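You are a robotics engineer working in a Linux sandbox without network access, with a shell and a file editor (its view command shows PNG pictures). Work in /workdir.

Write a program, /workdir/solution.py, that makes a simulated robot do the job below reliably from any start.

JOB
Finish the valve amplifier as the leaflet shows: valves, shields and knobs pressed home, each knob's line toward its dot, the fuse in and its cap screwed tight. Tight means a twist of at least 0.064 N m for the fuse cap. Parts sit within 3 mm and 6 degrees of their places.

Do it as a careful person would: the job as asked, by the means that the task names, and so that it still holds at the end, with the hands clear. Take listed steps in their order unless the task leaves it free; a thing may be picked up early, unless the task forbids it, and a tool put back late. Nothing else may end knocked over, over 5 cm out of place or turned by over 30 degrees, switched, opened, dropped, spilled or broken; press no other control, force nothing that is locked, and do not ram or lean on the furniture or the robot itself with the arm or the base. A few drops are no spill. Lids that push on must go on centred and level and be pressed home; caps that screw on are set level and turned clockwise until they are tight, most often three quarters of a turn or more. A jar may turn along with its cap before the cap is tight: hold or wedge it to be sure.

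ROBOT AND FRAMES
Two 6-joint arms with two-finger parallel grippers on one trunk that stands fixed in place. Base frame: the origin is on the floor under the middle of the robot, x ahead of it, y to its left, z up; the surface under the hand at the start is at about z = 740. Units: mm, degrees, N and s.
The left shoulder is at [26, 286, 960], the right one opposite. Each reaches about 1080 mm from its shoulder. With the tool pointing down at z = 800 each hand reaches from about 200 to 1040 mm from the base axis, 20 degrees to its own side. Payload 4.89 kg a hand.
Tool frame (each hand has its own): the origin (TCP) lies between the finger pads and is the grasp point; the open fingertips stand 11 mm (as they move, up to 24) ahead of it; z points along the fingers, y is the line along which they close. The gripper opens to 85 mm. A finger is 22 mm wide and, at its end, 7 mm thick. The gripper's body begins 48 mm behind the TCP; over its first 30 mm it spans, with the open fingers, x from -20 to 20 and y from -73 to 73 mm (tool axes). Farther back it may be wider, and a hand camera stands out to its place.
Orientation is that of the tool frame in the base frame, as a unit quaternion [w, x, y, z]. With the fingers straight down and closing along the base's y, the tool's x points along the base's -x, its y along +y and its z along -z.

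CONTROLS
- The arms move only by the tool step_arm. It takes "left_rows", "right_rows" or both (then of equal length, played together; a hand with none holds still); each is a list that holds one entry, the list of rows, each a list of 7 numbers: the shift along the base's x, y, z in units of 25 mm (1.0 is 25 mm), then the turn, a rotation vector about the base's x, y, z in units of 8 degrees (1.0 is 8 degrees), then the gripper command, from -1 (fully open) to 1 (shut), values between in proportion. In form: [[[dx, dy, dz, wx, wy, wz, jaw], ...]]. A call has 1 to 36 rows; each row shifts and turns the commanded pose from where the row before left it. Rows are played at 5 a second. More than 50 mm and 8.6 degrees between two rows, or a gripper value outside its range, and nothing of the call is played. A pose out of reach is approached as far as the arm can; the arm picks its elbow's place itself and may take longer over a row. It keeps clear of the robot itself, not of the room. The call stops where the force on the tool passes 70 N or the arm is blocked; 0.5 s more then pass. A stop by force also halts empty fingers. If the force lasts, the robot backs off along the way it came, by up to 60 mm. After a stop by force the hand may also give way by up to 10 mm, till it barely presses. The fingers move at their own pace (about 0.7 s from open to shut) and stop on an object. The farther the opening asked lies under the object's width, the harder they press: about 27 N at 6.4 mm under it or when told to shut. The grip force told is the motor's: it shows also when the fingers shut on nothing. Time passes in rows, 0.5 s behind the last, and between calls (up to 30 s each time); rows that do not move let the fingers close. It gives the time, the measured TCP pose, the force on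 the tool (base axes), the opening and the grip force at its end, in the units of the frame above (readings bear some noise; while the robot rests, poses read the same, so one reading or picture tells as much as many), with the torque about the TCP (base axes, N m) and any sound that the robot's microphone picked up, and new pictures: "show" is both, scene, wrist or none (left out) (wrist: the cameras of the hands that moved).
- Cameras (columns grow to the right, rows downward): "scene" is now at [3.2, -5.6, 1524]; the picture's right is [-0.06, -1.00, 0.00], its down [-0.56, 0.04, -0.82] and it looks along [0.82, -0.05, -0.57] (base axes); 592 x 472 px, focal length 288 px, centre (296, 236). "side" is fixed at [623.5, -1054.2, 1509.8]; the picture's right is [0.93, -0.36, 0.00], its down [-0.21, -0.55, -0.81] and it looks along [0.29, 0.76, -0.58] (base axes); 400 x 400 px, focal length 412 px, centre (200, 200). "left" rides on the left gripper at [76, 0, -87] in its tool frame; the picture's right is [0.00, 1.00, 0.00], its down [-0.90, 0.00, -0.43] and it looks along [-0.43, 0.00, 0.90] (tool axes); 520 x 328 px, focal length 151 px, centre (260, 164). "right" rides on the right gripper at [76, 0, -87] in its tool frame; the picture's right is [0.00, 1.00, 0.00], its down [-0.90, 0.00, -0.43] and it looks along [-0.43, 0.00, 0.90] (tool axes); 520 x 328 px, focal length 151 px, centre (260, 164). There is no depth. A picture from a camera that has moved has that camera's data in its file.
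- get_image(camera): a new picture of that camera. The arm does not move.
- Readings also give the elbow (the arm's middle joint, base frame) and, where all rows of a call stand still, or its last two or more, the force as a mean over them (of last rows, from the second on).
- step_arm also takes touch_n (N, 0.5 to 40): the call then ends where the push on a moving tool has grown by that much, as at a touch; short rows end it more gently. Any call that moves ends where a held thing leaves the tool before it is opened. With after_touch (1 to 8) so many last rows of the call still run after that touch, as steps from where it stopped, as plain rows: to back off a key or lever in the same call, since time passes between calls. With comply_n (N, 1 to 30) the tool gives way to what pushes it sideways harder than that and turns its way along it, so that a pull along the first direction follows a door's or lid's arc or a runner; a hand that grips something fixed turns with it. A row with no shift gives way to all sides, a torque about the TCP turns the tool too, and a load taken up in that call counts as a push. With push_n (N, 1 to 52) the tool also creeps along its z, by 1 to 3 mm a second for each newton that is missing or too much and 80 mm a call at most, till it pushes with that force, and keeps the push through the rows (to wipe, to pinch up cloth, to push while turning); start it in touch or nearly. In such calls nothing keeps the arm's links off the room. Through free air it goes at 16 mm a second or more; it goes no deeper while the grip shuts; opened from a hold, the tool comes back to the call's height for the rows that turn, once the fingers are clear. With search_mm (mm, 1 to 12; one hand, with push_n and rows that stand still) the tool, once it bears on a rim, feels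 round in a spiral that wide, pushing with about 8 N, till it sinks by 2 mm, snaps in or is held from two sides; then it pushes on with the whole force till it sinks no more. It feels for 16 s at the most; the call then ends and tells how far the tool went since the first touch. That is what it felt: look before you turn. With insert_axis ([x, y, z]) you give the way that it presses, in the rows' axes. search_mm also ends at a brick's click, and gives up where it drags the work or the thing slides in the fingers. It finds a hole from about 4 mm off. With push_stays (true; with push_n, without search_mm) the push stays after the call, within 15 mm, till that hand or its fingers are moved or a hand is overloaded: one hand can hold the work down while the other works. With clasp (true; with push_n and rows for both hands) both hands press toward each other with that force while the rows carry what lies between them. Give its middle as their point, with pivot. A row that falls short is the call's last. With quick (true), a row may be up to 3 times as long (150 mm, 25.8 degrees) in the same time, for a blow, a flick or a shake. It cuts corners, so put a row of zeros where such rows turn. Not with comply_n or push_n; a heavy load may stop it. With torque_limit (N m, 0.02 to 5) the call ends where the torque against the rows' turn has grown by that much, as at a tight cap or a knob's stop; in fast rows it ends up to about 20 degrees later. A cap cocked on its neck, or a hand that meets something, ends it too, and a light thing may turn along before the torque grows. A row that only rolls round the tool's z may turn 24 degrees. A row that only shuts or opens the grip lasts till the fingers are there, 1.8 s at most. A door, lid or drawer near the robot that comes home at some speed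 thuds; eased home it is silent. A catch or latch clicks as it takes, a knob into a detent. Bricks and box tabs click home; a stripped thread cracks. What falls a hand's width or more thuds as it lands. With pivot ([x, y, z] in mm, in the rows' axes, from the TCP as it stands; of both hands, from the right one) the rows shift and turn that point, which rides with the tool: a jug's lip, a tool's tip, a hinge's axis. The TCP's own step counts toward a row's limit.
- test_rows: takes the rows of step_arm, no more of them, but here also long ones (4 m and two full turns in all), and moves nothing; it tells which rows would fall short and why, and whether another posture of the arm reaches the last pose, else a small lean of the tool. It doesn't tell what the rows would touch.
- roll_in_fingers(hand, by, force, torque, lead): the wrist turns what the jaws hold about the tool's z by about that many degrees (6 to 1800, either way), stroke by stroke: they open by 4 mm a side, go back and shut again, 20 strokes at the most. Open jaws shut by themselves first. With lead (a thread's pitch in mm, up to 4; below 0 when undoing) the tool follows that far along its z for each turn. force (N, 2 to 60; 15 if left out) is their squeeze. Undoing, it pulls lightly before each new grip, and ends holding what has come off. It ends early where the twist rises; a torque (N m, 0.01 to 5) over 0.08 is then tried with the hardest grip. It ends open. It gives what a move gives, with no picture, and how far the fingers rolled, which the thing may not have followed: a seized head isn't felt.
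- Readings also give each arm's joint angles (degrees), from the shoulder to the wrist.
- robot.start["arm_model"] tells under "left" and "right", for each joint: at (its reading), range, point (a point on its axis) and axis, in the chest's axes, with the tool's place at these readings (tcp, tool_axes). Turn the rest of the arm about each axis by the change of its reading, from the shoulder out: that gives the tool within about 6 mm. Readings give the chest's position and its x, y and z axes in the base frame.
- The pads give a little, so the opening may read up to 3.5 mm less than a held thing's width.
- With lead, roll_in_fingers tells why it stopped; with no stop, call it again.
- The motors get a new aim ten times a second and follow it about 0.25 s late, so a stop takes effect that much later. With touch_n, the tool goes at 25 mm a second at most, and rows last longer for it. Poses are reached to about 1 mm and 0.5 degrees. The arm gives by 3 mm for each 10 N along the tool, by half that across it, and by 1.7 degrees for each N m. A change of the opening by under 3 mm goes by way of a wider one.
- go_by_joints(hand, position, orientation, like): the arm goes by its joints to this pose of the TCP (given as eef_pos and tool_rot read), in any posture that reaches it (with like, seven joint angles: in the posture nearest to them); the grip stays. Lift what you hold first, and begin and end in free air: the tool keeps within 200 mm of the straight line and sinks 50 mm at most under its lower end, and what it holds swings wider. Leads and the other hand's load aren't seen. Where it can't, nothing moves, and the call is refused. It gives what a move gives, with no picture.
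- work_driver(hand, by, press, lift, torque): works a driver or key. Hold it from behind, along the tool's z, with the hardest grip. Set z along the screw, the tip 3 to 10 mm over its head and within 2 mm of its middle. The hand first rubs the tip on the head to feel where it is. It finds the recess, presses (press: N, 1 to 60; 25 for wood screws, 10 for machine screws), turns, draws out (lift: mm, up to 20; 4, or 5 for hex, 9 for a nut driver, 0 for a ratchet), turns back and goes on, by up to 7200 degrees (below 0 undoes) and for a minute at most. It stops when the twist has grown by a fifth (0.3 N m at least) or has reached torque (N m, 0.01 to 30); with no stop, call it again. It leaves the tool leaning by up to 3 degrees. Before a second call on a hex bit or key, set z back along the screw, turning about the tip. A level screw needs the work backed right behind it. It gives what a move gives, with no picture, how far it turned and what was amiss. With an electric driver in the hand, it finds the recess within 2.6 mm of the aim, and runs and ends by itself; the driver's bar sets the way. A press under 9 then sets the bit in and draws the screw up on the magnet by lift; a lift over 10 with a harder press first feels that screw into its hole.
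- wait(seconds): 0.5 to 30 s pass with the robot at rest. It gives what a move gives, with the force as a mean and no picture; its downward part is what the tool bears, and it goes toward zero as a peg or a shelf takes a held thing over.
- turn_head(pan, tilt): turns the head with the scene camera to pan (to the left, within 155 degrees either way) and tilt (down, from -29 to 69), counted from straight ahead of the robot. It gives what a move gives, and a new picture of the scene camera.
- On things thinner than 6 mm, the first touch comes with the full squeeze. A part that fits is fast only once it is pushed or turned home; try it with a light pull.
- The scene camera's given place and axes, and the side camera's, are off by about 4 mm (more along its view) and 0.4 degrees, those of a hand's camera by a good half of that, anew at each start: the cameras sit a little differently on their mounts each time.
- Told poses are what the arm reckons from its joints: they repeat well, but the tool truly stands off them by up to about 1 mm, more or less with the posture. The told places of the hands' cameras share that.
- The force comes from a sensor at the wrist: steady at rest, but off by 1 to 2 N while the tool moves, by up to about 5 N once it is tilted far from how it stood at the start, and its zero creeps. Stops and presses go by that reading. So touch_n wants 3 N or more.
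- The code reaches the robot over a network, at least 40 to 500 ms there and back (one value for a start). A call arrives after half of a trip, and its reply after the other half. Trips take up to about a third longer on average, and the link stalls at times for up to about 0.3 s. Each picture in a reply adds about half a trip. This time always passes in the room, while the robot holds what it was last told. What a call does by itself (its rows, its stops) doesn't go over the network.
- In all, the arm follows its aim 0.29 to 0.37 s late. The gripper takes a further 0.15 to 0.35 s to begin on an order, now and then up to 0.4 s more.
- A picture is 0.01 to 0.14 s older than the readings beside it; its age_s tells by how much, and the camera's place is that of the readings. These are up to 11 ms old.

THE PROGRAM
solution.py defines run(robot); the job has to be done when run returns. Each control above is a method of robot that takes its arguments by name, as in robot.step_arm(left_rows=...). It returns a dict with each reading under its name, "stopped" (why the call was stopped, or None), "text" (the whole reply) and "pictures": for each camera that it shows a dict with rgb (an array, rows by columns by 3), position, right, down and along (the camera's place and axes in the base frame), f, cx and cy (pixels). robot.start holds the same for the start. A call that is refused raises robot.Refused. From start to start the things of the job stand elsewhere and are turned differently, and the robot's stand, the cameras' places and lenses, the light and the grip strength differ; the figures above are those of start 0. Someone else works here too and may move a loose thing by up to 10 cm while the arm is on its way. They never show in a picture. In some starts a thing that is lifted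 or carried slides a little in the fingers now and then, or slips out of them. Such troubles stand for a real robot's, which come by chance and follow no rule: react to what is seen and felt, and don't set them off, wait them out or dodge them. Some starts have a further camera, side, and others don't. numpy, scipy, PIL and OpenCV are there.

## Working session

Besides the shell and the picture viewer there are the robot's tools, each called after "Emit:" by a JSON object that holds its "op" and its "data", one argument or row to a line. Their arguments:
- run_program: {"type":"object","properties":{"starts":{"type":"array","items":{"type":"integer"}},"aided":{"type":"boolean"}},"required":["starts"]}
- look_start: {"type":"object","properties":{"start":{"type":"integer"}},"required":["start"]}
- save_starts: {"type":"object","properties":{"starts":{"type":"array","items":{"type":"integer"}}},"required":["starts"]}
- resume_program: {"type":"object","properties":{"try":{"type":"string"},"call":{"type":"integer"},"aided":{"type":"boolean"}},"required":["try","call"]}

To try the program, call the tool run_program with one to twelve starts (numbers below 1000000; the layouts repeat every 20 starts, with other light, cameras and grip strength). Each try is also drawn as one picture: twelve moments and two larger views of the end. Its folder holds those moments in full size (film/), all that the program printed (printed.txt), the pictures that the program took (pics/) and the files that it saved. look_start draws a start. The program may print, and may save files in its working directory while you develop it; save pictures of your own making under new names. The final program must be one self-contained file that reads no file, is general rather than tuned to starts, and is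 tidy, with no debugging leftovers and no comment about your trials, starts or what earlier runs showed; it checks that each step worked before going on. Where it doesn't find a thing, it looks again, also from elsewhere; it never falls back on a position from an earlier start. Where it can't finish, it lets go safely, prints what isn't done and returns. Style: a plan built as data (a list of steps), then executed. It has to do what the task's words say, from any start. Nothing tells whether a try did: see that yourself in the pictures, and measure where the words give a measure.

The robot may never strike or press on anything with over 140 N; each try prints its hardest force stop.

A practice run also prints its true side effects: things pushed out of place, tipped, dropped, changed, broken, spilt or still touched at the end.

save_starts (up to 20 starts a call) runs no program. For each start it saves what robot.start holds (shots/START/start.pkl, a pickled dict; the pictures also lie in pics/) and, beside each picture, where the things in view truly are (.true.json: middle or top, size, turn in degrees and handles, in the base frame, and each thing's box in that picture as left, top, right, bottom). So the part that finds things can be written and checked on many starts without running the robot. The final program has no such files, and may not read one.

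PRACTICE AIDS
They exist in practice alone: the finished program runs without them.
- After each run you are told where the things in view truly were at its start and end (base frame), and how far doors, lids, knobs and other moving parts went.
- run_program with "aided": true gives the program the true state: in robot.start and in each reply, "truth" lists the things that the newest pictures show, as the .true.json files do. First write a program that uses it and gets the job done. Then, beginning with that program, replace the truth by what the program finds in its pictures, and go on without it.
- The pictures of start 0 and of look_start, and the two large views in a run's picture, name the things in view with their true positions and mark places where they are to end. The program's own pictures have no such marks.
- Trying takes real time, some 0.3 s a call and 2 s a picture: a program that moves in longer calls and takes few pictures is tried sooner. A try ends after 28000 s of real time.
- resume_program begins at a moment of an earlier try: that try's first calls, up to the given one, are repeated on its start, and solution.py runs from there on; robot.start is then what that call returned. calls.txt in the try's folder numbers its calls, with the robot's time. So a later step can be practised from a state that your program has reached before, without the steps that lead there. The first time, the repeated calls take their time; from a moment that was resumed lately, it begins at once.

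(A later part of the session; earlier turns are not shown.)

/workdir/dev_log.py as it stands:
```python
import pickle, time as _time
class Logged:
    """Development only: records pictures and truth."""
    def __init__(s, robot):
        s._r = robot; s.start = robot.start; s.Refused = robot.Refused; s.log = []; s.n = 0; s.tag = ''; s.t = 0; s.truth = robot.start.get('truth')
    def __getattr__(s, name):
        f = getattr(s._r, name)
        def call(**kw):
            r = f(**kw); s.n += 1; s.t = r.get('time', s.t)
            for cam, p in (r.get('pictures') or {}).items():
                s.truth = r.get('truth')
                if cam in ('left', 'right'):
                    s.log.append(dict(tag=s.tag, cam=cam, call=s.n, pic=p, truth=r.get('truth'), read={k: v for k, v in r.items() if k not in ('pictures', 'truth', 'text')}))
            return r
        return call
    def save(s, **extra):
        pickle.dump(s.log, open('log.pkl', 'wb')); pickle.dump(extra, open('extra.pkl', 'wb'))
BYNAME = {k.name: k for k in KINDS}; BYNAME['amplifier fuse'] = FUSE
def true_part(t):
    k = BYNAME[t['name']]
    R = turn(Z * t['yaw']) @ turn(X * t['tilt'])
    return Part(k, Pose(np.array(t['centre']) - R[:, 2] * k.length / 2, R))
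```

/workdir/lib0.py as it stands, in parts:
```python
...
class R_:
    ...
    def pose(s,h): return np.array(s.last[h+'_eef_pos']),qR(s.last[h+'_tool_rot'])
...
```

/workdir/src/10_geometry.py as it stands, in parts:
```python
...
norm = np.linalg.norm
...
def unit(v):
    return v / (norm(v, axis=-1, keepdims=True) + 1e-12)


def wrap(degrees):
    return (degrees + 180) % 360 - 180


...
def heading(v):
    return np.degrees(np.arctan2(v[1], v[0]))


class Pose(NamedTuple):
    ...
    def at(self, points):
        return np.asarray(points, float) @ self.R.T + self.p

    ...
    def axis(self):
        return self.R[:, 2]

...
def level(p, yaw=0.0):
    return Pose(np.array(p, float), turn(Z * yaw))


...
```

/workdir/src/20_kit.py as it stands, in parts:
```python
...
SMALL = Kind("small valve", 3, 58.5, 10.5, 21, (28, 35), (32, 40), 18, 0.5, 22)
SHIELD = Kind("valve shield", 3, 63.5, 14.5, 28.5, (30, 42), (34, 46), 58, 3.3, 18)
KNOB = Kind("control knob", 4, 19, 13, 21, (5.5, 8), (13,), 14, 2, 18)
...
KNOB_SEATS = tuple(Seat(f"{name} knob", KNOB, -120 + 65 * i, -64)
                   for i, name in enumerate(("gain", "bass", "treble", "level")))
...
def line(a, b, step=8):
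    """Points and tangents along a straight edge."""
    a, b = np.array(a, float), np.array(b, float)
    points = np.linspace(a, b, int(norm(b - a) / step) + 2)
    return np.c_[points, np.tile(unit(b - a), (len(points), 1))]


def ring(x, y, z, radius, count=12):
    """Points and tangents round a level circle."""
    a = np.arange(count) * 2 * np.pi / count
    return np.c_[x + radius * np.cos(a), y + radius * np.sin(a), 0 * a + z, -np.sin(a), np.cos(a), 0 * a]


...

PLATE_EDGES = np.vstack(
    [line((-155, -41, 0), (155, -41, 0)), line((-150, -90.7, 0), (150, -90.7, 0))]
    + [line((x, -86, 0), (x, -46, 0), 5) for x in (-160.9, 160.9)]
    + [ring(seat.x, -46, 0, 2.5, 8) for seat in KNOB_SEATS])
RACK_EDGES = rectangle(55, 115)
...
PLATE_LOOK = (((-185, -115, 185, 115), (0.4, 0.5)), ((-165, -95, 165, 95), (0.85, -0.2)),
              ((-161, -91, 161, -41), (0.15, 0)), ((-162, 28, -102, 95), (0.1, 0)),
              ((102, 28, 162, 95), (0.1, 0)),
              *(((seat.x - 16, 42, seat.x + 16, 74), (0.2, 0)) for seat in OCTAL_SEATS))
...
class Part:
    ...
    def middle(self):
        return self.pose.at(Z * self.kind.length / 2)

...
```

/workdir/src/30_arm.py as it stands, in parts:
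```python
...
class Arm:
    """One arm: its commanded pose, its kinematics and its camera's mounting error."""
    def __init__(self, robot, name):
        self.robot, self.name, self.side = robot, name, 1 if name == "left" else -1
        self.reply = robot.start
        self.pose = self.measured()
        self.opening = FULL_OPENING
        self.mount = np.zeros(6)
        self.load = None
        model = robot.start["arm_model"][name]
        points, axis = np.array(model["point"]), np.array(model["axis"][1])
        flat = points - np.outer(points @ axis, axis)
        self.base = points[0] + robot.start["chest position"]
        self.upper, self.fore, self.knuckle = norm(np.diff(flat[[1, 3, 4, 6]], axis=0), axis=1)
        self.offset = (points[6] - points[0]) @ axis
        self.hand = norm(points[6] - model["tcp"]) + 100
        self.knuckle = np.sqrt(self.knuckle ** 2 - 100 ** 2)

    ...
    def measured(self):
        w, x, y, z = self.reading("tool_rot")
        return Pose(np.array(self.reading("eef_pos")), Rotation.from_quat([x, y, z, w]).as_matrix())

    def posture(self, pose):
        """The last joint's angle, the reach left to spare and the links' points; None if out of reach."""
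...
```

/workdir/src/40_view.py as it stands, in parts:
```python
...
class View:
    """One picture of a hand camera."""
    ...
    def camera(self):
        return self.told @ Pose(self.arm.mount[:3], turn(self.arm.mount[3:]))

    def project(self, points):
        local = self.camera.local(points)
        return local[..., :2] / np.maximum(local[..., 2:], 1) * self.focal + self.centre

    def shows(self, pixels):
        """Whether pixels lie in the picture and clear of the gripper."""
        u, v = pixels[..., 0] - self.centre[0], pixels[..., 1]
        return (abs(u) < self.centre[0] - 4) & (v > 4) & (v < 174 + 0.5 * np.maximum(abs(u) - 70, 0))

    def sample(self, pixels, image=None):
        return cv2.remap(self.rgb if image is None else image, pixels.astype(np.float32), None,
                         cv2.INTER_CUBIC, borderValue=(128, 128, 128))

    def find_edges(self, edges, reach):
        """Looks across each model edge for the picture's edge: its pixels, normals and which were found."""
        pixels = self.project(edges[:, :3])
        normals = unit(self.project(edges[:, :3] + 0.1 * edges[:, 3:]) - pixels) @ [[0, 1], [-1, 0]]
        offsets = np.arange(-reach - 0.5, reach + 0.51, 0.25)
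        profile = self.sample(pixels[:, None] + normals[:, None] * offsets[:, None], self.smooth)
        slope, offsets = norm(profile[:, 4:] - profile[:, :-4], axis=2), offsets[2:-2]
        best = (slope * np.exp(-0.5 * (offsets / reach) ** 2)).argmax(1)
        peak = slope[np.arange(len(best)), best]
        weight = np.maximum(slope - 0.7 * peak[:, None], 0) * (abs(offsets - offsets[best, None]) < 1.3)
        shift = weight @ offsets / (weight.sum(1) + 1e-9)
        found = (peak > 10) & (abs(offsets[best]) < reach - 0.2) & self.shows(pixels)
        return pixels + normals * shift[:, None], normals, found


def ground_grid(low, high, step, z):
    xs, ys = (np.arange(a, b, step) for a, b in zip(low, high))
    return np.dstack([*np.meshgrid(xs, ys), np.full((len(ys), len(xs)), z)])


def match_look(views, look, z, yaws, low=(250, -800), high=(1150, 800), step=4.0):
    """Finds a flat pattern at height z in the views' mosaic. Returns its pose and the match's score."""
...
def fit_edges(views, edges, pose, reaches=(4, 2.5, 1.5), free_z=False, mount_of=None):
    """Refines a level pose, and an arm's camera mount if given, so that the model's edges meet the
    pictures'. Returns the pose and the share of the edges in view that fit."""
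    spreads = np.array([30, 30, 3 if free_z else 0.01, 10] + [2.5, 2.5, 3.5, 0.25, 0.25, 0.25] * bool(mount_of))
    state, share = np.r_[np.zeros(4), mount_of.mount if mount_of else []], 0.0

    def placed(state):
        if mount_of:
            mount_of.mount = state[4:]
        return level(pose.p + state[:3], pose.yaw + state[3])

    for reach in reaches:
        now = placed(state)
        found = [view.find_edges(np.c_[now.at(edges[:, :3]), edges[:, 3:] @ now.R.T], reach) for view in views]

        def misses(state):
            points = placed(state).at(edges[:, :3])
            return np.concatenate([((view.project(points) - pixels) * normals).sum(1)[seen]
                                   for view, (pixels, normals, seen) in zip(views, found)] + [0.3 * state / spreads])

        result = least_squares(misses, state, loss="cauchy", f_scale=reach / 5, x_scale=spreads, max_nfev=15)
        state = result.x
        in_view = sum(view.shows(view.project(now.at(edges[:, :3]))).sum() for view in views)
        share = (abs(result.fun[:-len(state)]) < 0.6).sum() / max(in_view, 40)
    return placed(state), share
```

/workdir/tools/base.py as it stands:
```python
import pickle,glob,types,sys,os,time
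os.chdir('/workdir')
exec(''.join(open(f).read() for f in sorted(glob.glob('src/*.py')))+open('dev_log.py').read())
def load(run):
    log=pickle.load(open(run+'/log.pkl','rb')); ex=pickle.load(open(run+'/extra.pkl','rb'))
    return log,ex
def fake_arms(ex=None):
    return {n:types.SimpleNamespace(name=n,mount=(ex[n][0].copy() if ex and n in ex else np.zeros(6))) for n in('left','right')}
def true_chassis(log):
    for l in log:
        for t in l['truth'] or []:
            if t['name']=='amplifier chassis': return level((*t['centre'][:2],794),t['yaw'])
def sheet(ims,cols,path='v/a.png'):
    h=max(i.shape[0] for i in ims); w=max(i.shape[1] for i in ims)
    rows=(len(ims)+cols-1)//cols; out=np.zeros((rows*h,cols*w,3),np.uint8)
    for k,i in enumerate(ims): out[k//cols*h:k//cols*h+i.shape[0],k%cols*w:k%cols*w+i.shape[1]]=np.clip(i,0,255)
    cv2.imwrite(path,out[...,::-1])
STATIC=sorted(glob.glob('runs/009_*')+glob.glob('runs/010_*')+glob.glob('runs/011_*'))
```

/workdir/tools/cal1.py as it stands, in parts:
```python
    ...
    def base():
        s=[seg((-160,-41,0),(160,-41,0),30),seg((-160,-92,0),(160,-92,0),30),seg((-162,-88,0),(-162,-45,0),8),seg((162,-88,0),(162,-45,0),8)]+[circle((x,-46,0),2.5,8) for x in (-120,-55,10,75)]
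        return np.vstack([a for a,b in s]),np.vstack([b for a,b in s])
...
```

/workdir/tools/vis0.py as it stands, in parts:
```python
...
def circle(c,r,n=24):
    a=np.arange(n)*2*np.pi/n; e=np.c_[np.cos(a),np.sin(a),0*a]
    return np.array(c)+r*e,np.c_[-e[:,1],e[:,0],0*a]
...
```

View /workdir/v/a.png

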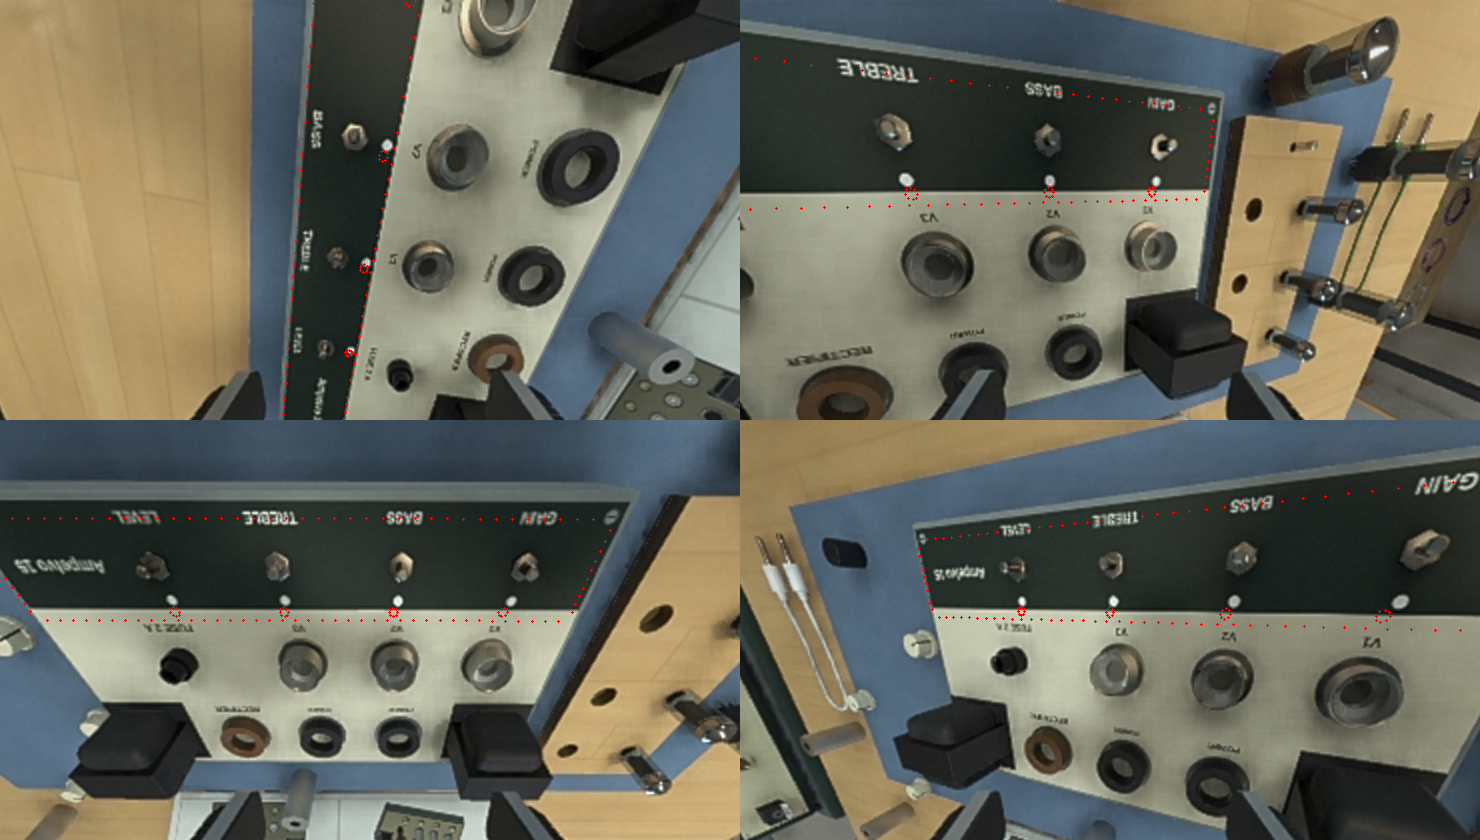

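```bash
cd /workdir && python3 - <<'E'
s=open('src/20_kit.py').read()
s=s.replace('''PLATE_EDGES = np.vstack(
    [line((-155, -41, 0), (155, -41, 0)), line((-150, -90.7, 0), (150, -90.7, 0))]
    + [line((x, -86, 0), (x, -46, 0), 5) for x in (-160.9, 160.9)]
    + [ring(seat.x, -46, 0, 2.5, 8) for seat in KNOB_SEATS])''','''# The dark front panel's border and its four dots; the lighter side is on the left of each edge.
PLATE_EDGES = np.vstack(
    [line((-155, -41, 0), (155, -41, 0)), line((150, -90.7, 0), (-150, -90.7, 0)),
     line((-160.9, -82, 0), (-160.9, -46, 0), 5), line((160.9, -46, 0), (160.9, -82, 0), 5)]
    + [ring(seat.x, -46, 0, 2.5, 8) for seat in KNOB_SEATS])''')
open('src/20_kit.py','w').write(s)
s=open('src/40_view.py').read()
s=s.replace('''    def find_edges(self, edges, reach):
        """Looks across each model edge for the picture's edge: its pixels, normals and which were found."""''','''    def find_edges(self, edges, reach, signed=False):
        """Looks across each model edge for the picture's edge: its pixels, normals and which were found."""''')
s=s.replace('''        slope, offsets = norm(profile[:, 4:] - profile[:, :-4], axis=2), offsets[2:-2]
''','''        step, offsets = profile[:, :-4] - profile[:, 4:], offsets[2:-2]
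        slope = np.maximum(step.sum(2) / 3 ** 0.5, 0) if signed else norm(step, axis=2)
''')
s=s.replace("now.R.T], reach) for view in views]","now.R.T], reach, edges is PLATE_EDGES)\n                 for view in views]")
open('src/40_view.py','w').write(s)
E
cat > tools/cal3.py <<'E'
exec(open('/workdir/tools/base.py').read())
res={}
for run in STATIC:
    log,ex=load(run); arms=fake_arms(); ch=true_chassis(log)
    o=[View(l['pic'],arms[l['cam']]) for l in log if l['tag']=='over']
    c0,score=match_look(o,PLATE_LOOK,794,range(0,360,5)); c1,sh0=fit_edges(o,PLATE_EDGES,c0)
    s=f"{run[-2:]} {score:.2f} {sh0:.2f} {(c1.p-ch.p)[:2].round(1)} {wrap(c1.yaw-ch.yaw):.1f}"
    for n,arm in arms.items():
        vs=[View(l['pic'],arm) for l in log if l['tag']=='cal' and l['cam']==n]
        c,sh=fit_edges(vs,PLATE_EDGES,c1,(12,8,5,3,2,1.5),free_z=True,mount_of=arm)
        s+=f" | {len(vs)} {sh:.2f} {(c.p-ch.p).round(1)} {wrap(c.yaw-ch.yaw):.2f} {arm.mount.round(1)}"
        res[run,n]=arm.mount.copy()
    print(s,flush=True)
pickle.dump(res,open('v/mounts.pkl','wb'))
E
python3 tools/cal3.py
```

```text
23 0.83 0.76 [-1.8 -1. ] 0.0 | 5 0.96 [-0.7  0.  -2. ] -0.13 [-0.6  0.2  2.  -0.1  0.1  0.1] | 5 1.00 [-0.5  0.1 -1. ] 0.03 [-0.6  0.1  1.5 -0.   0.2  0.1]
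24 0.83 0.73 [-0.3 -1.5] -0.1 | 5 1.00 [-0.   0.  -1.9] 0.02 [-2.5  0.3  4.3  0.   0.1 -0. ] | 5 1.00 [ 0.3 -0.3 -0.9] -0.16 [ 2.3  0.5  1.5  0.1 -0.  -0. ]
26 0.86 0.60 [-1.2 -3.9] 0.1 | 5 1.00 [ 0.  -0.6 -0.8] -0.06 [ 1.1 -1.4  1.7  0.1 -0.  -0.1] | 4 1.00 [ 0.  -1.2 -0.3] -0.27 [ 0.6  2.4 -1.7  0.1  0.2  0.3]
20 0.82 0.56 [-4.9  0. ] -0.0 | 5 1.00 [ 0.3 -0.2 -2.1] -0.10 [ 2.5  1.2 -1.6  0.1 -0.3  0.1] | 5 1.00 [-1.4 -0.5 -1.3] -0.12 [ 0.8  1.8  2.7  0.  -0.1  0. ]
21 0.83 0.71 [4.9 0.9] 0.0 | 5 0.98 [ 0.7  0.1 -1.5] 0.05 [ 4.1 -0.6 -2.   0.3 -0.3  0. ] | 5 1.00 [ 0.5 -0.1 -0.1] 0.02 [-3.6 -1.8 -2.3  0.1  0.2 -0.1]
22 0.83 0.73 [ 0.3 -2. ] 0.0 | 5 1.00 [ 0.1 -0.4 -1.7] 0.20 [ 2.5 -0.1  2.9  0.2 -0.  -0.2] | 5 1.00 [-0.1 -0.6 -1.2] 0.10 [ 1.  -0.7  1.8  0.  -0.2 -0.1]
25 0.84 0.72 [-0.6  2.9] -0.3 | 5 1.00 [ 0.8  0.1 -0.9] -0.00 [ 0.   1.7  0.2  0.1 -0.1 -0.1] | 5 1.00 [ 0.6 -0.1 -0.9] -0.16 [-2.3  0.3  3.3 -0.   0.1  0. ]
27 0.82 0.72 [ 2.5 -2.7] -0.2 | 5 1.00 [-0.1 -0.4 -1.3] 0.12 [ 2.  -1.9 -2.2  0.4  0.   0. ] | 5 1.00 [-0.6  0.1 -0.5] 0.04 [ 1.9 -0.4 -1.1  0.3  0.1 -0.1]
28 0.83 0.43 [-2.1  0.7] -0.3 | 5 1.00 [-1.4 -0.6 -2.4] -0.23 [-0.5 -0.  -1.3 -0.1  0.  -0.1] | 5 1.00 [-0.8  0.2 -1.4] 0.00 [-0.1 -0.4 -1.7  0.1  0.1 -0. ]
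29 0.84 0.79 [3.8 2.4] -0.0 | 5 0.95 [ 0.4  0.1 -0.7] -0.15 [-0.2 -0.8 -3.4  0.1 -0.4  0.3] | 5 1.00 [ 1.   0.6 -0.8] -0.00 [-0.4 -0.7  1.3  0.2  0.  -0.2]
31 0.86 0.55 [0.6 1.9] -0.3 | 5 0.97 [-0.2  0.2 -1.8] -0.32 [-1.3  0.9 -1.7 -0.  -0.3  0.1] | 5 0.99 [ 0.5 -0.1 -1.4] -0.06 [ 0.3 -0.2 -0.9 -0.1 -0.1 -0.3]
33 0.85 0.52 [2.7 2.3] 0.0 | 5 1.00 [ 0.8 -0.1 -1.5] -0.00 [-2.5 -2.  -1.3 -0.1  0.1  0.1] | 5 1.00 [-0.  -0.5 -1. ] 0.11 [-2.5  1.3 -1.7  0.1 -0.1 -0. ]
36 0.85 0.64 [-0.5  0.4] -0.5 | 5 1.00 [-0.9 -0.3 -1.8] -0.16 [-0.5 -0.6 -3.  -0.1  0.2 -0.2] | 5 0.97 [-0.4  1.  -1.1] -0.24 [ 1.1  1.1 -4.8 -0.1 -0.5 -0. ]
38 0.85 0.52 [-4.5  1.4] -0.2 | 5 0.99 [-0.9 -0.3 -2.5] 0.04 [-0.4  1.4  0.5 -0.2  0.  -0.3] | 5 0.98 [ 0.2 -0.5 -0.5] -0.22 [-2.8  2.1 -2.  -0.2 -0.3 -0. ]
39 0.85 0.46 [-2.5  1.2] -0.1 | 5 0.99 [ 0.1 -0.7 -2.3] -0.10 [-0.6  2.9  0.9 -0.1 -0.1 -0.1] | 5 1.00 [-0.1 -0.3 -0.4] 0.08 [ 1.5 -1.7 -6.2  0.2  0.1  0.2]
30 0.84 0.53 [0.3 1.2] 0.1 | 5 1.00 [-0.7 -0.5 -0.8] -0.06 [-2.2  2.8  6.  -0.  -0.  -0.1] | 5 1.00 [-0.7 -0.2 -1.4] 0.05 [ 0.4  0.3  0.   0.2 -0.3 -0.2]
32 0.81 0.81 [-0.4 -0.9] 0.1 | 5 0.99 [-0.  -0.  -2.1] -0.12 [ 2.   0.3 -2.3 -0.2 -0.1  0.1] | 5 1.00 [ 0.1 -0.3 -0.7] 0.03 [-0.3  1.7 -3.7  0.  -0.   0. ]
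34 0.85 0.47 [-1.1  1. ] -0.0 | 5 1.00 [ 0.1 -1.2 -1.9] 0.07 [-0.1  0.5 -1.4  0.2  0.  -0.2] | 5 1.00 [-0.1 -1.4 -0.9] 0.07 [-1.  -0.4  5.1 -0.   0.1 -0. ]
35 0.86 0.56 [-2.2  0.8] 0.1 | 5 0.97 [ 0.1 -0.6 -2.2] 0.01 [-1.1  0.1 -0.2  0.1 -0.2 -0. ] | 5 1.00 [-0.7 -0.9 -0.8] 0.07 [-0.2  0.4  1.   0.  -0.1  0. ]
37 0.85 0.61 [-2.5 -2.2] -0.1 | 5 1.00 [ 0.3 -0.4 -1.5] -0.09 [ 1.3  0.2  2.3 -0.2  0.1 -0. ] | 5 1.00 [-0.  -0.5 -0.8] 0.03 [-0.3  1.8 -0.3  0.   0.2 -0.2]
```

```bash
cd /workdir && cat > tools/short.py <<'E'
exec(open('/workdir/tools/base.py').read())
start=pickle.load(open('shots/3/start.pkl','rb')); rb=types.SimpleNamespace(start=start)
print(start['arm_model']['left']['range'], start['arm_model']['right']['range'])
for run in ['runs/009_start26','runs/010_start38','runs/011_start37']:
    log,ex=load(run)
    for l in log:
        if l['tag']!='close': continue
        arm=Arm(rb,l['cam']); arm.reply=l['read']; p=arm.measured(); po=arm.posture(p)
        j=l['read'][l['cam']+'_joint angles']
        if l['read']['stopped'] or po is None or abs(po[0]-j[-1])>3 or abs(j[-1])>160 or po[1]<15: print(run,l['call'],l['cam'],l['read']['stopped'],p.p,p.axis.round(2),j,po and np.round(po[:2]))
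E
python3 tools/short.py; sed -n 1,3p runs/011_start37/calls.txt; ls runs/011_start37 runs/011_start37/pics | head -20
```

```text
[[-170.0, 170.0], [-95.0, 112.0], [0.0, 0.0], [2.0, 164.0], [-66.0, 273.0], [-170.0, 170.0], [-175.0, 175.0]] [[-170.0, 170.0], [-95.0, 112.0], [0.0, 0.0], [2.0, 164.0], [-66.0, 273.0], [-170.0, 170.0], [-175.0, 175.0]]
runs/009_start26 42 right None [ 742.  -265.8  916.9] [ 0.  0. -1.] [1.7, 32.4, 0.0, 81.7, 114.3, 90.0, 38.6] [-39. 191.]
runs/009_start26 43 right None [ 645.9 -265.8  913.2] [ 0. -0. -1.] [2.0, 21.3, 0.0, 99.6, 120.9, 90.0, 61.7] [-62. 281.]
runs/009_start26 44 right None [ 600.4 -151.6  925.1] [ 0. -0. -1.] [13.6, 20.2, 0.0, 99.2, 119.4, 90.0, -14.9] [ 15. 279.]
runs/009_start26 45 right None [ 588.5 -238.2  908.7] [ 0.01  0.34 -0.94] [-3.8, 14.1, 0.0, 112.7, 126.3, 70.1, -94.7] [ 95. 356.]
runs/009_start26 46 right None [ 720.3 -127.   869. ] [ 0.  0. -1.] [13.2, 38.2, 0.0, 79.7, 118.1, 89.8, 3.0] [ -3. 182.]
runs/009_start26 47 right None [ 701.3 -173.7  891.9] [ 0. -0. -1.] [9.8, 32.4, 0.0, 85.8, 118.3, 90.2, -66.4] [ 66. 210.]
runs/009_start26 48 right None [ 765.  -173.5  893.4] [ 0. -0. -1.] [9.0, 39.9, 0.0, 72.6, 112.6, 90.1, 48.8] [-49. 151.]
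runs/009_start26 49 right None [ 818.7 -308.6  898.5] [-0.  0. -1.] [-1.8, 42.4, 0.0, 67.4, 109.7, 89.8, 77.6] [-78. 129.]
runs/009_start26 50 right None [ 798.7 -235.5  893.6] [-0. -0. -1.] [3.9, 41.9, 0.0, 69.0, 110.9, 90.1, -114.4] [114. 136.]
runs/009_start26 52 right None [862.3 -72.2 834.7] [-0.01 -0.   -1.  ] [14.6, 63.4, 0.0, 37.4, 100.5, 90.1, -40.1] [40. 35.]
runs/009_start26 53 right None [ 822.3 -129.1  836.7] [-0.17 -0.3  -0.94] [15.6, 65.3, 0.0, 31.7, 82.3, 103.9, -56.2] [56. 23.]
runs/010_start38 42 right None [ 482.7 -417.4  839.7] [ 0. -0. -1.] [-18.0, 6.7, 0.0, 133.4, 140.1, 90.2, 101.7] [-102.  485.]
runs/010_start38 43 right None [ 553.6 -418.6  826.4] [-0.22  0.26 -0.94] [-20.5, 21.5, 0.0, 112.4, 116.3, 80.4, 36.5] [-36. 354.]
runs/010_start38 44 right None [ 605.3 -401.   830.1] [-0. -0. -1.] [-12.2, 21.8, 0.0, 114.4, 136.1, 90.1, -113.5] [113. 365.]
runs/010_start38 45 right None [ 612.  -478.2  817.6] [ 0.18  0.29 -0.94] [-29.0, 22.8, 0.0, 119.1, 143.0, 70.0, 32.3] [-32. 394.]
runs/010_start38 46 right None [ 534.6 -251.6  828.1] [ 0.  0. -1.] [4.1, 17.4, 0.0, 121.5, 139.1, 89.9, -107.4] [107. 409.]
runs/010_start38 47 right None [ 556.8 -325.9  831.9] [ 0.  0. -1.] [-4.8, 17.2, 0.0, 121.0, 138.3, 89.7, -37.2] [ 37. 406.]
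runs/010_start38 48 right None [ 558.9 -341.5  838.6] [ 0. -0. -1.] [-6.4, 16.3, 0.0, 120.8, 137.3, 90.1, 91.8] [-92. 405.]
runs/010_start38 49 right None [ 542.6 -249.6  839.6] [ 0. -0. -1.] [4.4, 17.0, 0.0, 119.6, 136.8, 90.2, 54.2] [-54. 397.]
runs/010_start38 51 right None [ 479.5 -136.9  864.1] [-0. -0. -1.] [18.7, 13.7, 0.0, 119.0, 132.6, 90.2, -78.1] [ 78. 394.]
runs/010_start38 52 right None [ 472.8 -231.   885.4] [-0. -0. -1.] [7.5, 5.0, 0.0, 125.7, 130.6, 90.1, -23.0] [ 23. 435.]
runs/010_start38 53 right None [ 720.8 -262.4  888.2] [-0.  0. -1.] [2.0, 31.8, 0.0, 87.4, 119.1, 90.0, 5.1] [ -5. 218.]
runs/010_start38 54 right None [ 650.7 -267.8  861. ] [ 0.    0.65 -0.76] [-13.5, 27.3, 0.0, 106.8, 123.2, 51.1, -49.5] [ 50. 321.]
runs/010_start38 55 right None [ 706.1 -424.5  878.8] [ 0.01  0.   -1.  ] [-12.4, 28.4, 0.0, 94.6, 123.3, 89.9, 61.6] [-62. 255.]
runs/010_start38 56 right None [ 743.3 -345.7  867.5] [-0.  0. -1.] [-5.1, 34.1, 0.0, 86.9, 120.9, 89.9, 62.0] [-62. 216.]
runs/010_start38 57 right None [ 748.6 -344.5  863.7] [-0.  0. -1.] [-4.9, 35.1, 0.0, 86.0, 121.0, 90.0, 10.3] [-10. 211.]
runs/010_start38 58 right None [ 847.6 -457.2  834.4] [-0. -0. -1.] [-12.5, 49.0, 0.0, 65.5, 114.3, 90.1, 7.8] [ -8. 122.]
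runs/010_start38 59 right None [ 787.4 -406.9  823. ] [ 0.03 -0.34 -0.94] [-3.0, 43.4, 0.0, 81.4, 127.8, 109.9, 19.2] [-19. 190.]
runs/010_start38 60 right None [ 865.1 -468.1  808.4] [ 0. -0. -1.] [-13.0, 53.0, 0.0, 62.0, 115.2, 90.0, 36.9] [-37. 109.]
runs/010_start38 61 right None [ 788.6 -428.2  823.6] [ 0.  0. -1.] [-11.3, 42.0, 0.0, 80.4, 122.6, 89.8, -66.7] [ 67. 185.]
runs/011_start37 35 right None [ 700.1 -419.1  809.6] [-0.  0. -1.] [-12.1, 33.5, 0.0, 98.5, 131.9, 89.8, 9.0] [ -9. 275.]
runs/011_start37 36 right None [ 676.3 -355.   813.4] [-0.  0. -1.] [-6.5, 31.1, 0.0, 102.1, 133.1, 90.0, 19.7] [-20. 295.]
runs/011_start37 37 right None [ 784.3 -365.2  825.1] [ 0.  0. -1.] [-6.3, 41.7, 0.0, 80.7, 122.4, 90.0, 30.8] [-31. 186.]
runs/011_start37 38 right None [ 657.4 -360.   809.8] [ 0.33  0.1  -0.94] [-10.9, 27.4, 0.0, 120.0, 165.3, 81.1, -52.0] [ 52. 400.]
runs/011_start37 39 right None [ 577.2 -326.5  886.2] [ 0.   -0.01 -1.  ] [-4.4, 13.8, 0.0, 114.8, 128.8, 90.3, 114.4] [-114.  368.]
runs/011_start37 40 right None [ 653.4 -277.   874.5] [-0. -0. -1.] [0.9, 24.8, 0.0, 100.9, 125.5, 90.1, 9.0] [ -9. 288.]
runs/011_start37 41 right None [ 652.  -260.7  830.7] [ 0. -0. -1.] [2.5, 28.8, 0.0, 102.7, 131.6, 90.1, 87.0] [-87. 299.]
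runs/011_start37 42 right None [ 621.8 -192.4  837.9] [-0. -0. -1.] [9.3, 27.5, 0.0, 103.5, 130.7, 90.2, -62.7] [ 63. 303.]
runs/011_start37 43 right None [ 923.3 -176.1  834. ] [-0. -0. -1.] [7.2, 69.3, 0.0, 25.6, 94.6, 90.1, -49.3] [49. 12.]
runs/011_start37 44 right None [ 841.8 -214.5  837. ] [ 0. -0. -1.] [5.2, 51.5, 0.0, 60.3, 111.9, 90.1, 99.5] [-100.  102.]
runs/011_start37 45 right None [ 887.  -195.6  861. ] [ 0. -0. -1.] [6.2, 58.5, 0.0, 43.2, 101.7, 90.1, 112.4] [-112.   49.]
runs/011_start37 46 right None [ 858.  -130.   873.7] [ 0.  0. -1.] [10.9, 56.4, 0.0, 45.3, 101.8, 90.0, -89.4] [89. 55.]
runs/011_start37 47 right None [ 862.5 -133.5  876.5] [-0.  0. -1.] [10.6, 57.1, 0.0, 43.6, 100.5, 89.8, -41.7] [42. 51.]
runs/011_start37 49 right None [845.5 -22.9 907. ] [ 0. -0. -1.] [18.1, 62.6, 0.0, 28.5, 91.2, 90.2, 98.3] [-98.  17.]
runs/011_start37 50 right None [809.1  64.3 904.3] [ 0.55 -0.34 -0.76] [33.4, 58.4, 0.0, 50.4, 128.1, 126.0, 131.3] [-131.   70.]
runs/011_start37 51 right None [602.4  -1.7 834.7] [ 0.01  0.   -1.  ] [26.3, 36.1, 0.0, 89.3, 125.8, 89.9, 101.4] [-101.  227.]
runs/011_start37 52 right None [582.4  61.8 836.9] [ 0. -0. -1.] [31.9, 39.0, 0.0, 83.7, 122.8, 90.3, 145.5] [-145.  200.]
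runs/011_start37 53 right None [ 788.9 -394.   839.5] [ 0.  0. -1.] [-8.6, 41.1, 0.0, 79.5, 120.5, 89.8, 11.3] [-11. 180.]
runs/011_start37 54 right None [ 739.6 -373.6  816. ] [ 0.16 -0.3  -0.94] [-1.3, 37.3, 0.0, 96.6, 143.9, 107.4, -114.5] [115. 265.]
runs/011_start37 55 right None [ 819.5 -433.7  838.6] [ 0.01  0.   -1.  ] [-11.2, 44.7, 0.0, 72.9, 117.9, 89.9, 76.1] [-76. 152.]
runs/011_start37 56 right None [ 845.9 -347.6  813.4] [ 0.27 -0.2  -0.94] [-1.0, 46.8, 0.0, 80.5, 143.6, 101.3, 27.2] [-27. 185.]
1 1.3 s step_arm
2 3.4 s step_arm
3 5.2 s step_arm
runs/011_start37:
calls.txt
extra.pkl
film
film.png
log.pkl
pics
printed.txt
solution.py

runs/011_start37/pics:
000_left.json
000_left.png
000_right.json
000_right.png
000_scene.json
000_scene.png
000_side.json
000_side.png
002_left.json
```

```bash
cd /workdir && cat > tools/cal4.py <<'E'
exec(open('/workdir/tools/base.py').read())
M=pickle.load(open('v/mounts.pkl','rb'))
out={}
for run in STATIC[::2]:
    log,ex=load(run); ch=true_chassis(log)
    print(run, log[0]['pic']['f'], end=' ')
    for n in ('left','right'):
        arm=types.SimpleNamespace(mount=M[run,n].copy())
        for tags in (('cal',),('cal','over','scan','close')):
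            vs=[View(l['pic'],arm) for l in log if l['tag'] in tags and l['cam']==n]
            vs=[v for v in vs if v.shows(v.project(ch.at((0,-60,0)))) and norm((v.camera.p-ch.p)[:2])<260]
            found=[v.find_edges(np.c_[ch.at(PLATE_EDGES[:,:3]),PLATE_EDGES[:,3:]@ch.R.T],2.5,True) for v in vs]
            def res(x):
                arm.mount=x[4:10]; c=level(ch.p+x[:3],ch.yaw+x[3]); P=c.at(PLATE_EDGES[:,:3])
                for v in vs: v.focal=151*(1+x[10]/100)
                return np.concatenate([((v.project(P)-px)*nn).sum(1)[s] for v,(px,nn,s) in zip(vs,found)])
            r=least_squares(res,np.r_[0,0,0,0,M[run,n],0],loss='cauchy',f_scale=.3)
            arm.mount=M[run,n].copy()
            print('|',len(vs),'z %.1f f%% %.2f rms %.2f'%(r.x[2],r.x[10],np.median(abs(r.fun))*1.5),end=' ')
    print()
E
python3 tools/cal4.py
```

```text
runs/009_start23 151.0 | 5 z -2.0 f% 0.09 rms 0.24 | 9 z -1.7 f% 0.61 rms 0.29 | 5 z -0.9 f% -0.51 rms 0.17 | 12 z -0.9 f% -0.10 rms 0.16 
runs/009_start26 151.0 | 5 z -0.7 f% -0.84 rms 0.16 | 7 z -0.9 f% -0.49 rms 0.17 | 4 z -0.2 f% 0.10 rms 0.19 | 5 z -0.4 f% 0.43 rms 0.23 
runs/010_start21 151.0 | 5 z -1.5 f% -0.33 rms 0.21 | 9 z -1.6 f% -0.16 rms 0.26 | 5 z -0.0 f% -0.54 rms 0.14 | 7 z -0.1 f% -0.36 rms 0.15 
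runs/010_start25 151.0 | 5 z -0.8 f% -0.67 rms 0.17 | 10 z -0.8 f% -0.39 rms 0.18 | 5 z -0.9 f% -0.53 rms 0.21 | 8 z -0.9 f% -0.29 rms 0.28 
runs/010_start28 151.0 | 5 z -2.3 f% -0.44 rms 0.19 | 7 z -2.3 f% 0.02 rms 0.19 | 5 z -1.4 f% -0.38 rms 0.13 | 10 z -1.5 f% -0.15 rms 0.13 
runs/010_start31 151.0 | 5 z -1.8 f% 0.03 rms 0.28 | 9 z -1.5 f% 0.28 rms 0.33 | 5 z -1.4 f% -0.47 rms 0.21 | 8 z -1.3 f% -0.27 rms 0.26 
runs/010_start36 151.0 | 5 z -1.8 f% -0.22 rms 0.18 | 8 z -1.8 f% -0.03 rms 0.18 | 5 z -1.1 f% -0.32 rms 0.17 | 9 z -1.3 f% -0.35 rms 0.24 
runs/010_start39 151.0 | 5 z -2.3 f% -0.40 rms 0.17 | 12 z -2.2 f% -0.14 rms 0.19 | 5 z -0.5 f% -0.23 rms 0.18 | 7 z -0.5 f% 0.05 rms 0.22 
runs/011_start32 151.0 | 5 z -2.1 f% -0.44 rms 0.16 | 9 z -2.1 f% -0.18 rms 0.21 | 5 z -0.7 f% -0.56 rms 0.15 | 9 z -0.5 f% -0.04 rms 0.20 
runs/011_start35 151.0 | 5 z -2.1 f% 0.28 rms 0.25 | 9 z -2.1 f% -0.01 rms 0.29 | 5 z -0.8 f% -0.33 rms 0.13 | 9 z -0.7 f% -0.28 rms 0.19 
```

```bash
cd /workdir && cat > tools/lying.py <<'E'
exec(open('/workdir/tools/base.py').read())
M=pickle.load(open('v/mounts.pkl','rb')); ims=[]
for run in STATIC:
    log,ex=load(run)
    th={(t['name'],tuple(t['centre'])):t for l in log for t in l['truth'] if t['name'] in BYNAME}
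    for t in th.values():
        if t['tilt']<3: continue
        p=true_part(t)
        cl=[l for l in log if l['tag']=='close']
        def cost(l):
            v=np.array(l['pic']['position'])-p.middle; return norm(v[:2])+.3*v[2]
        l=min(cl,key=cost); v=View(l['pic'],types.SimpleNamespace(mount=M[run,l['cam']]))
        s=(p.kind.length+50)/200
        g=ground_grid(p.middle[:2]-100*s,p.middle[:2]+99.5*s,s,p.middle[2])[::-1]
        im=v.sample(v.project(g)).clip(0,255).astype(np.uint8).copy()
        for e,c in((p.pose.p,(255,0,0)),(p.pose.at(Z*p.kind.length),(0,255,0))):
            C=v.camera.p; q=C+(e-C)*(p.middle[2]-C[2])/(e[2]-C[2]); u=(q-p.middle)[:2]/s
            cv2.circle(im,(int(100+u[0]),int(99-u[1])),3,c,-1)
        cv2.putText(im,f"{run[-2:]} {t['name'][:5]} {t['tilt']}",(2,12),0,.45,(255,255,0))
        ims.append(im)
sheet(ims,7); print(len(ims))
E
python3 tools/lying.py
```

```text
24
```

View /workdir/v/a.png

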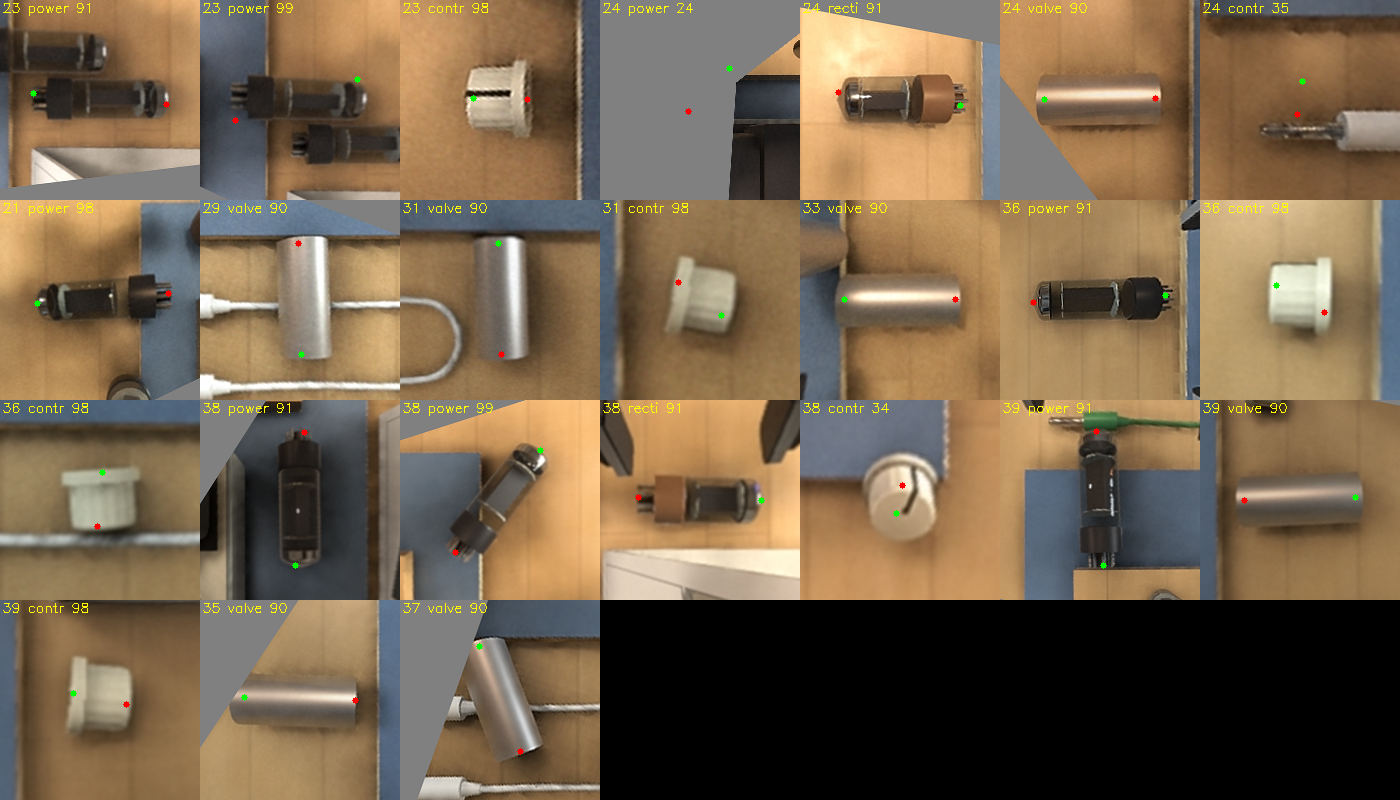

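```bash
cd /workdir && cat > tools/lying2.py <<'E'
exec(open('/workdir/tools/base.py').read())
M=pickle.load(open('v/mounts.pkl','rb')); ims=[]
def look_at(v,target,span,n=150):
    C=v.camera.p; d=unit(target-C); r=unit(np.cross(d,Z)) if abs(d[2])<.999 else X; dn=np.cross(d,r)
    t=np.linspace(-span/2,span/2,n); g=target+t[None,:,None]*r+t[:,None,None]*dn
    return v.sample(v.project(g)).clip(0,255).astype(np.uint8).copy()
for run in STATIC:
    log,ex=load(run)
    th={(t['name'],tuple(t['centre'])):t for l in log for t in l['truth'] if t['name'] in BYNAME}
    for t in th.values():
        if t['tilt']<3 or not(t['name']=='valve shield' or t['tilt']<30 or t['tilt']==35): continue
        p=true_part(t); vs=[View(l['pic'],types.SimpleNamespace(mount=M[run,l['cam']])) for l in log if t['tilt']!=35 or l['tag']!='close']
        vs=[v for v in vs if v.shows(v.project(p.middle))]
        if t['name']=='valve shield':
          for sg in (1,-1):
            def q(v): d=v.camera.p-p.middle; return -sg*(unit(d)@p.pose.axis)/norm(d)
            for v in sorted(vs,key=q)[:2]:
                im=look_at(v,p.middle,90); cv2.putText(im,f"{run[-2:]} {'top' if sg>0 else 'foot'} {heading(sg*p.pose.axis):.0f}",(2,12),0,.45,(255,255,0)); ims.append(im)
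        else:
            for v in sorted(vs,key=lambda v:norm((v.camera.p-p.middle)*(1,1,.3)))[:4]:
                s=(p.kind.length+50)/150
                g=ground_grid(p.middle[:2]-75*s,p.middle[:2]+74.5*s,s,p.middle[2])[::-1]
                im=v.sample(v.project(g)).clip(0,255).astype(np.uint8).copy()
                for e,c in((p.pose.p,(255,0,0)),(p.pose.at(Z*p.kind.length),(0,255,0))):
                    C=v.camera.p; q=C+(e-C)*(p.middle[2]-C[2])/(e[2]-C[2]); u=(q-p.middle)[:2]/s
                    cv2.circle(im,(int(75+u[0]),int(74-u[1])),2,c,-1)
                cv2.putText(im,f"{run[-2:]} {heading(p.pose.axis):.0f}",(2,12),0,.45,(255,255,0)); ims.append(im)
sheet(ims,8); print(len(ims))
E
python3 tools/lying2.py
```

```text
36
```

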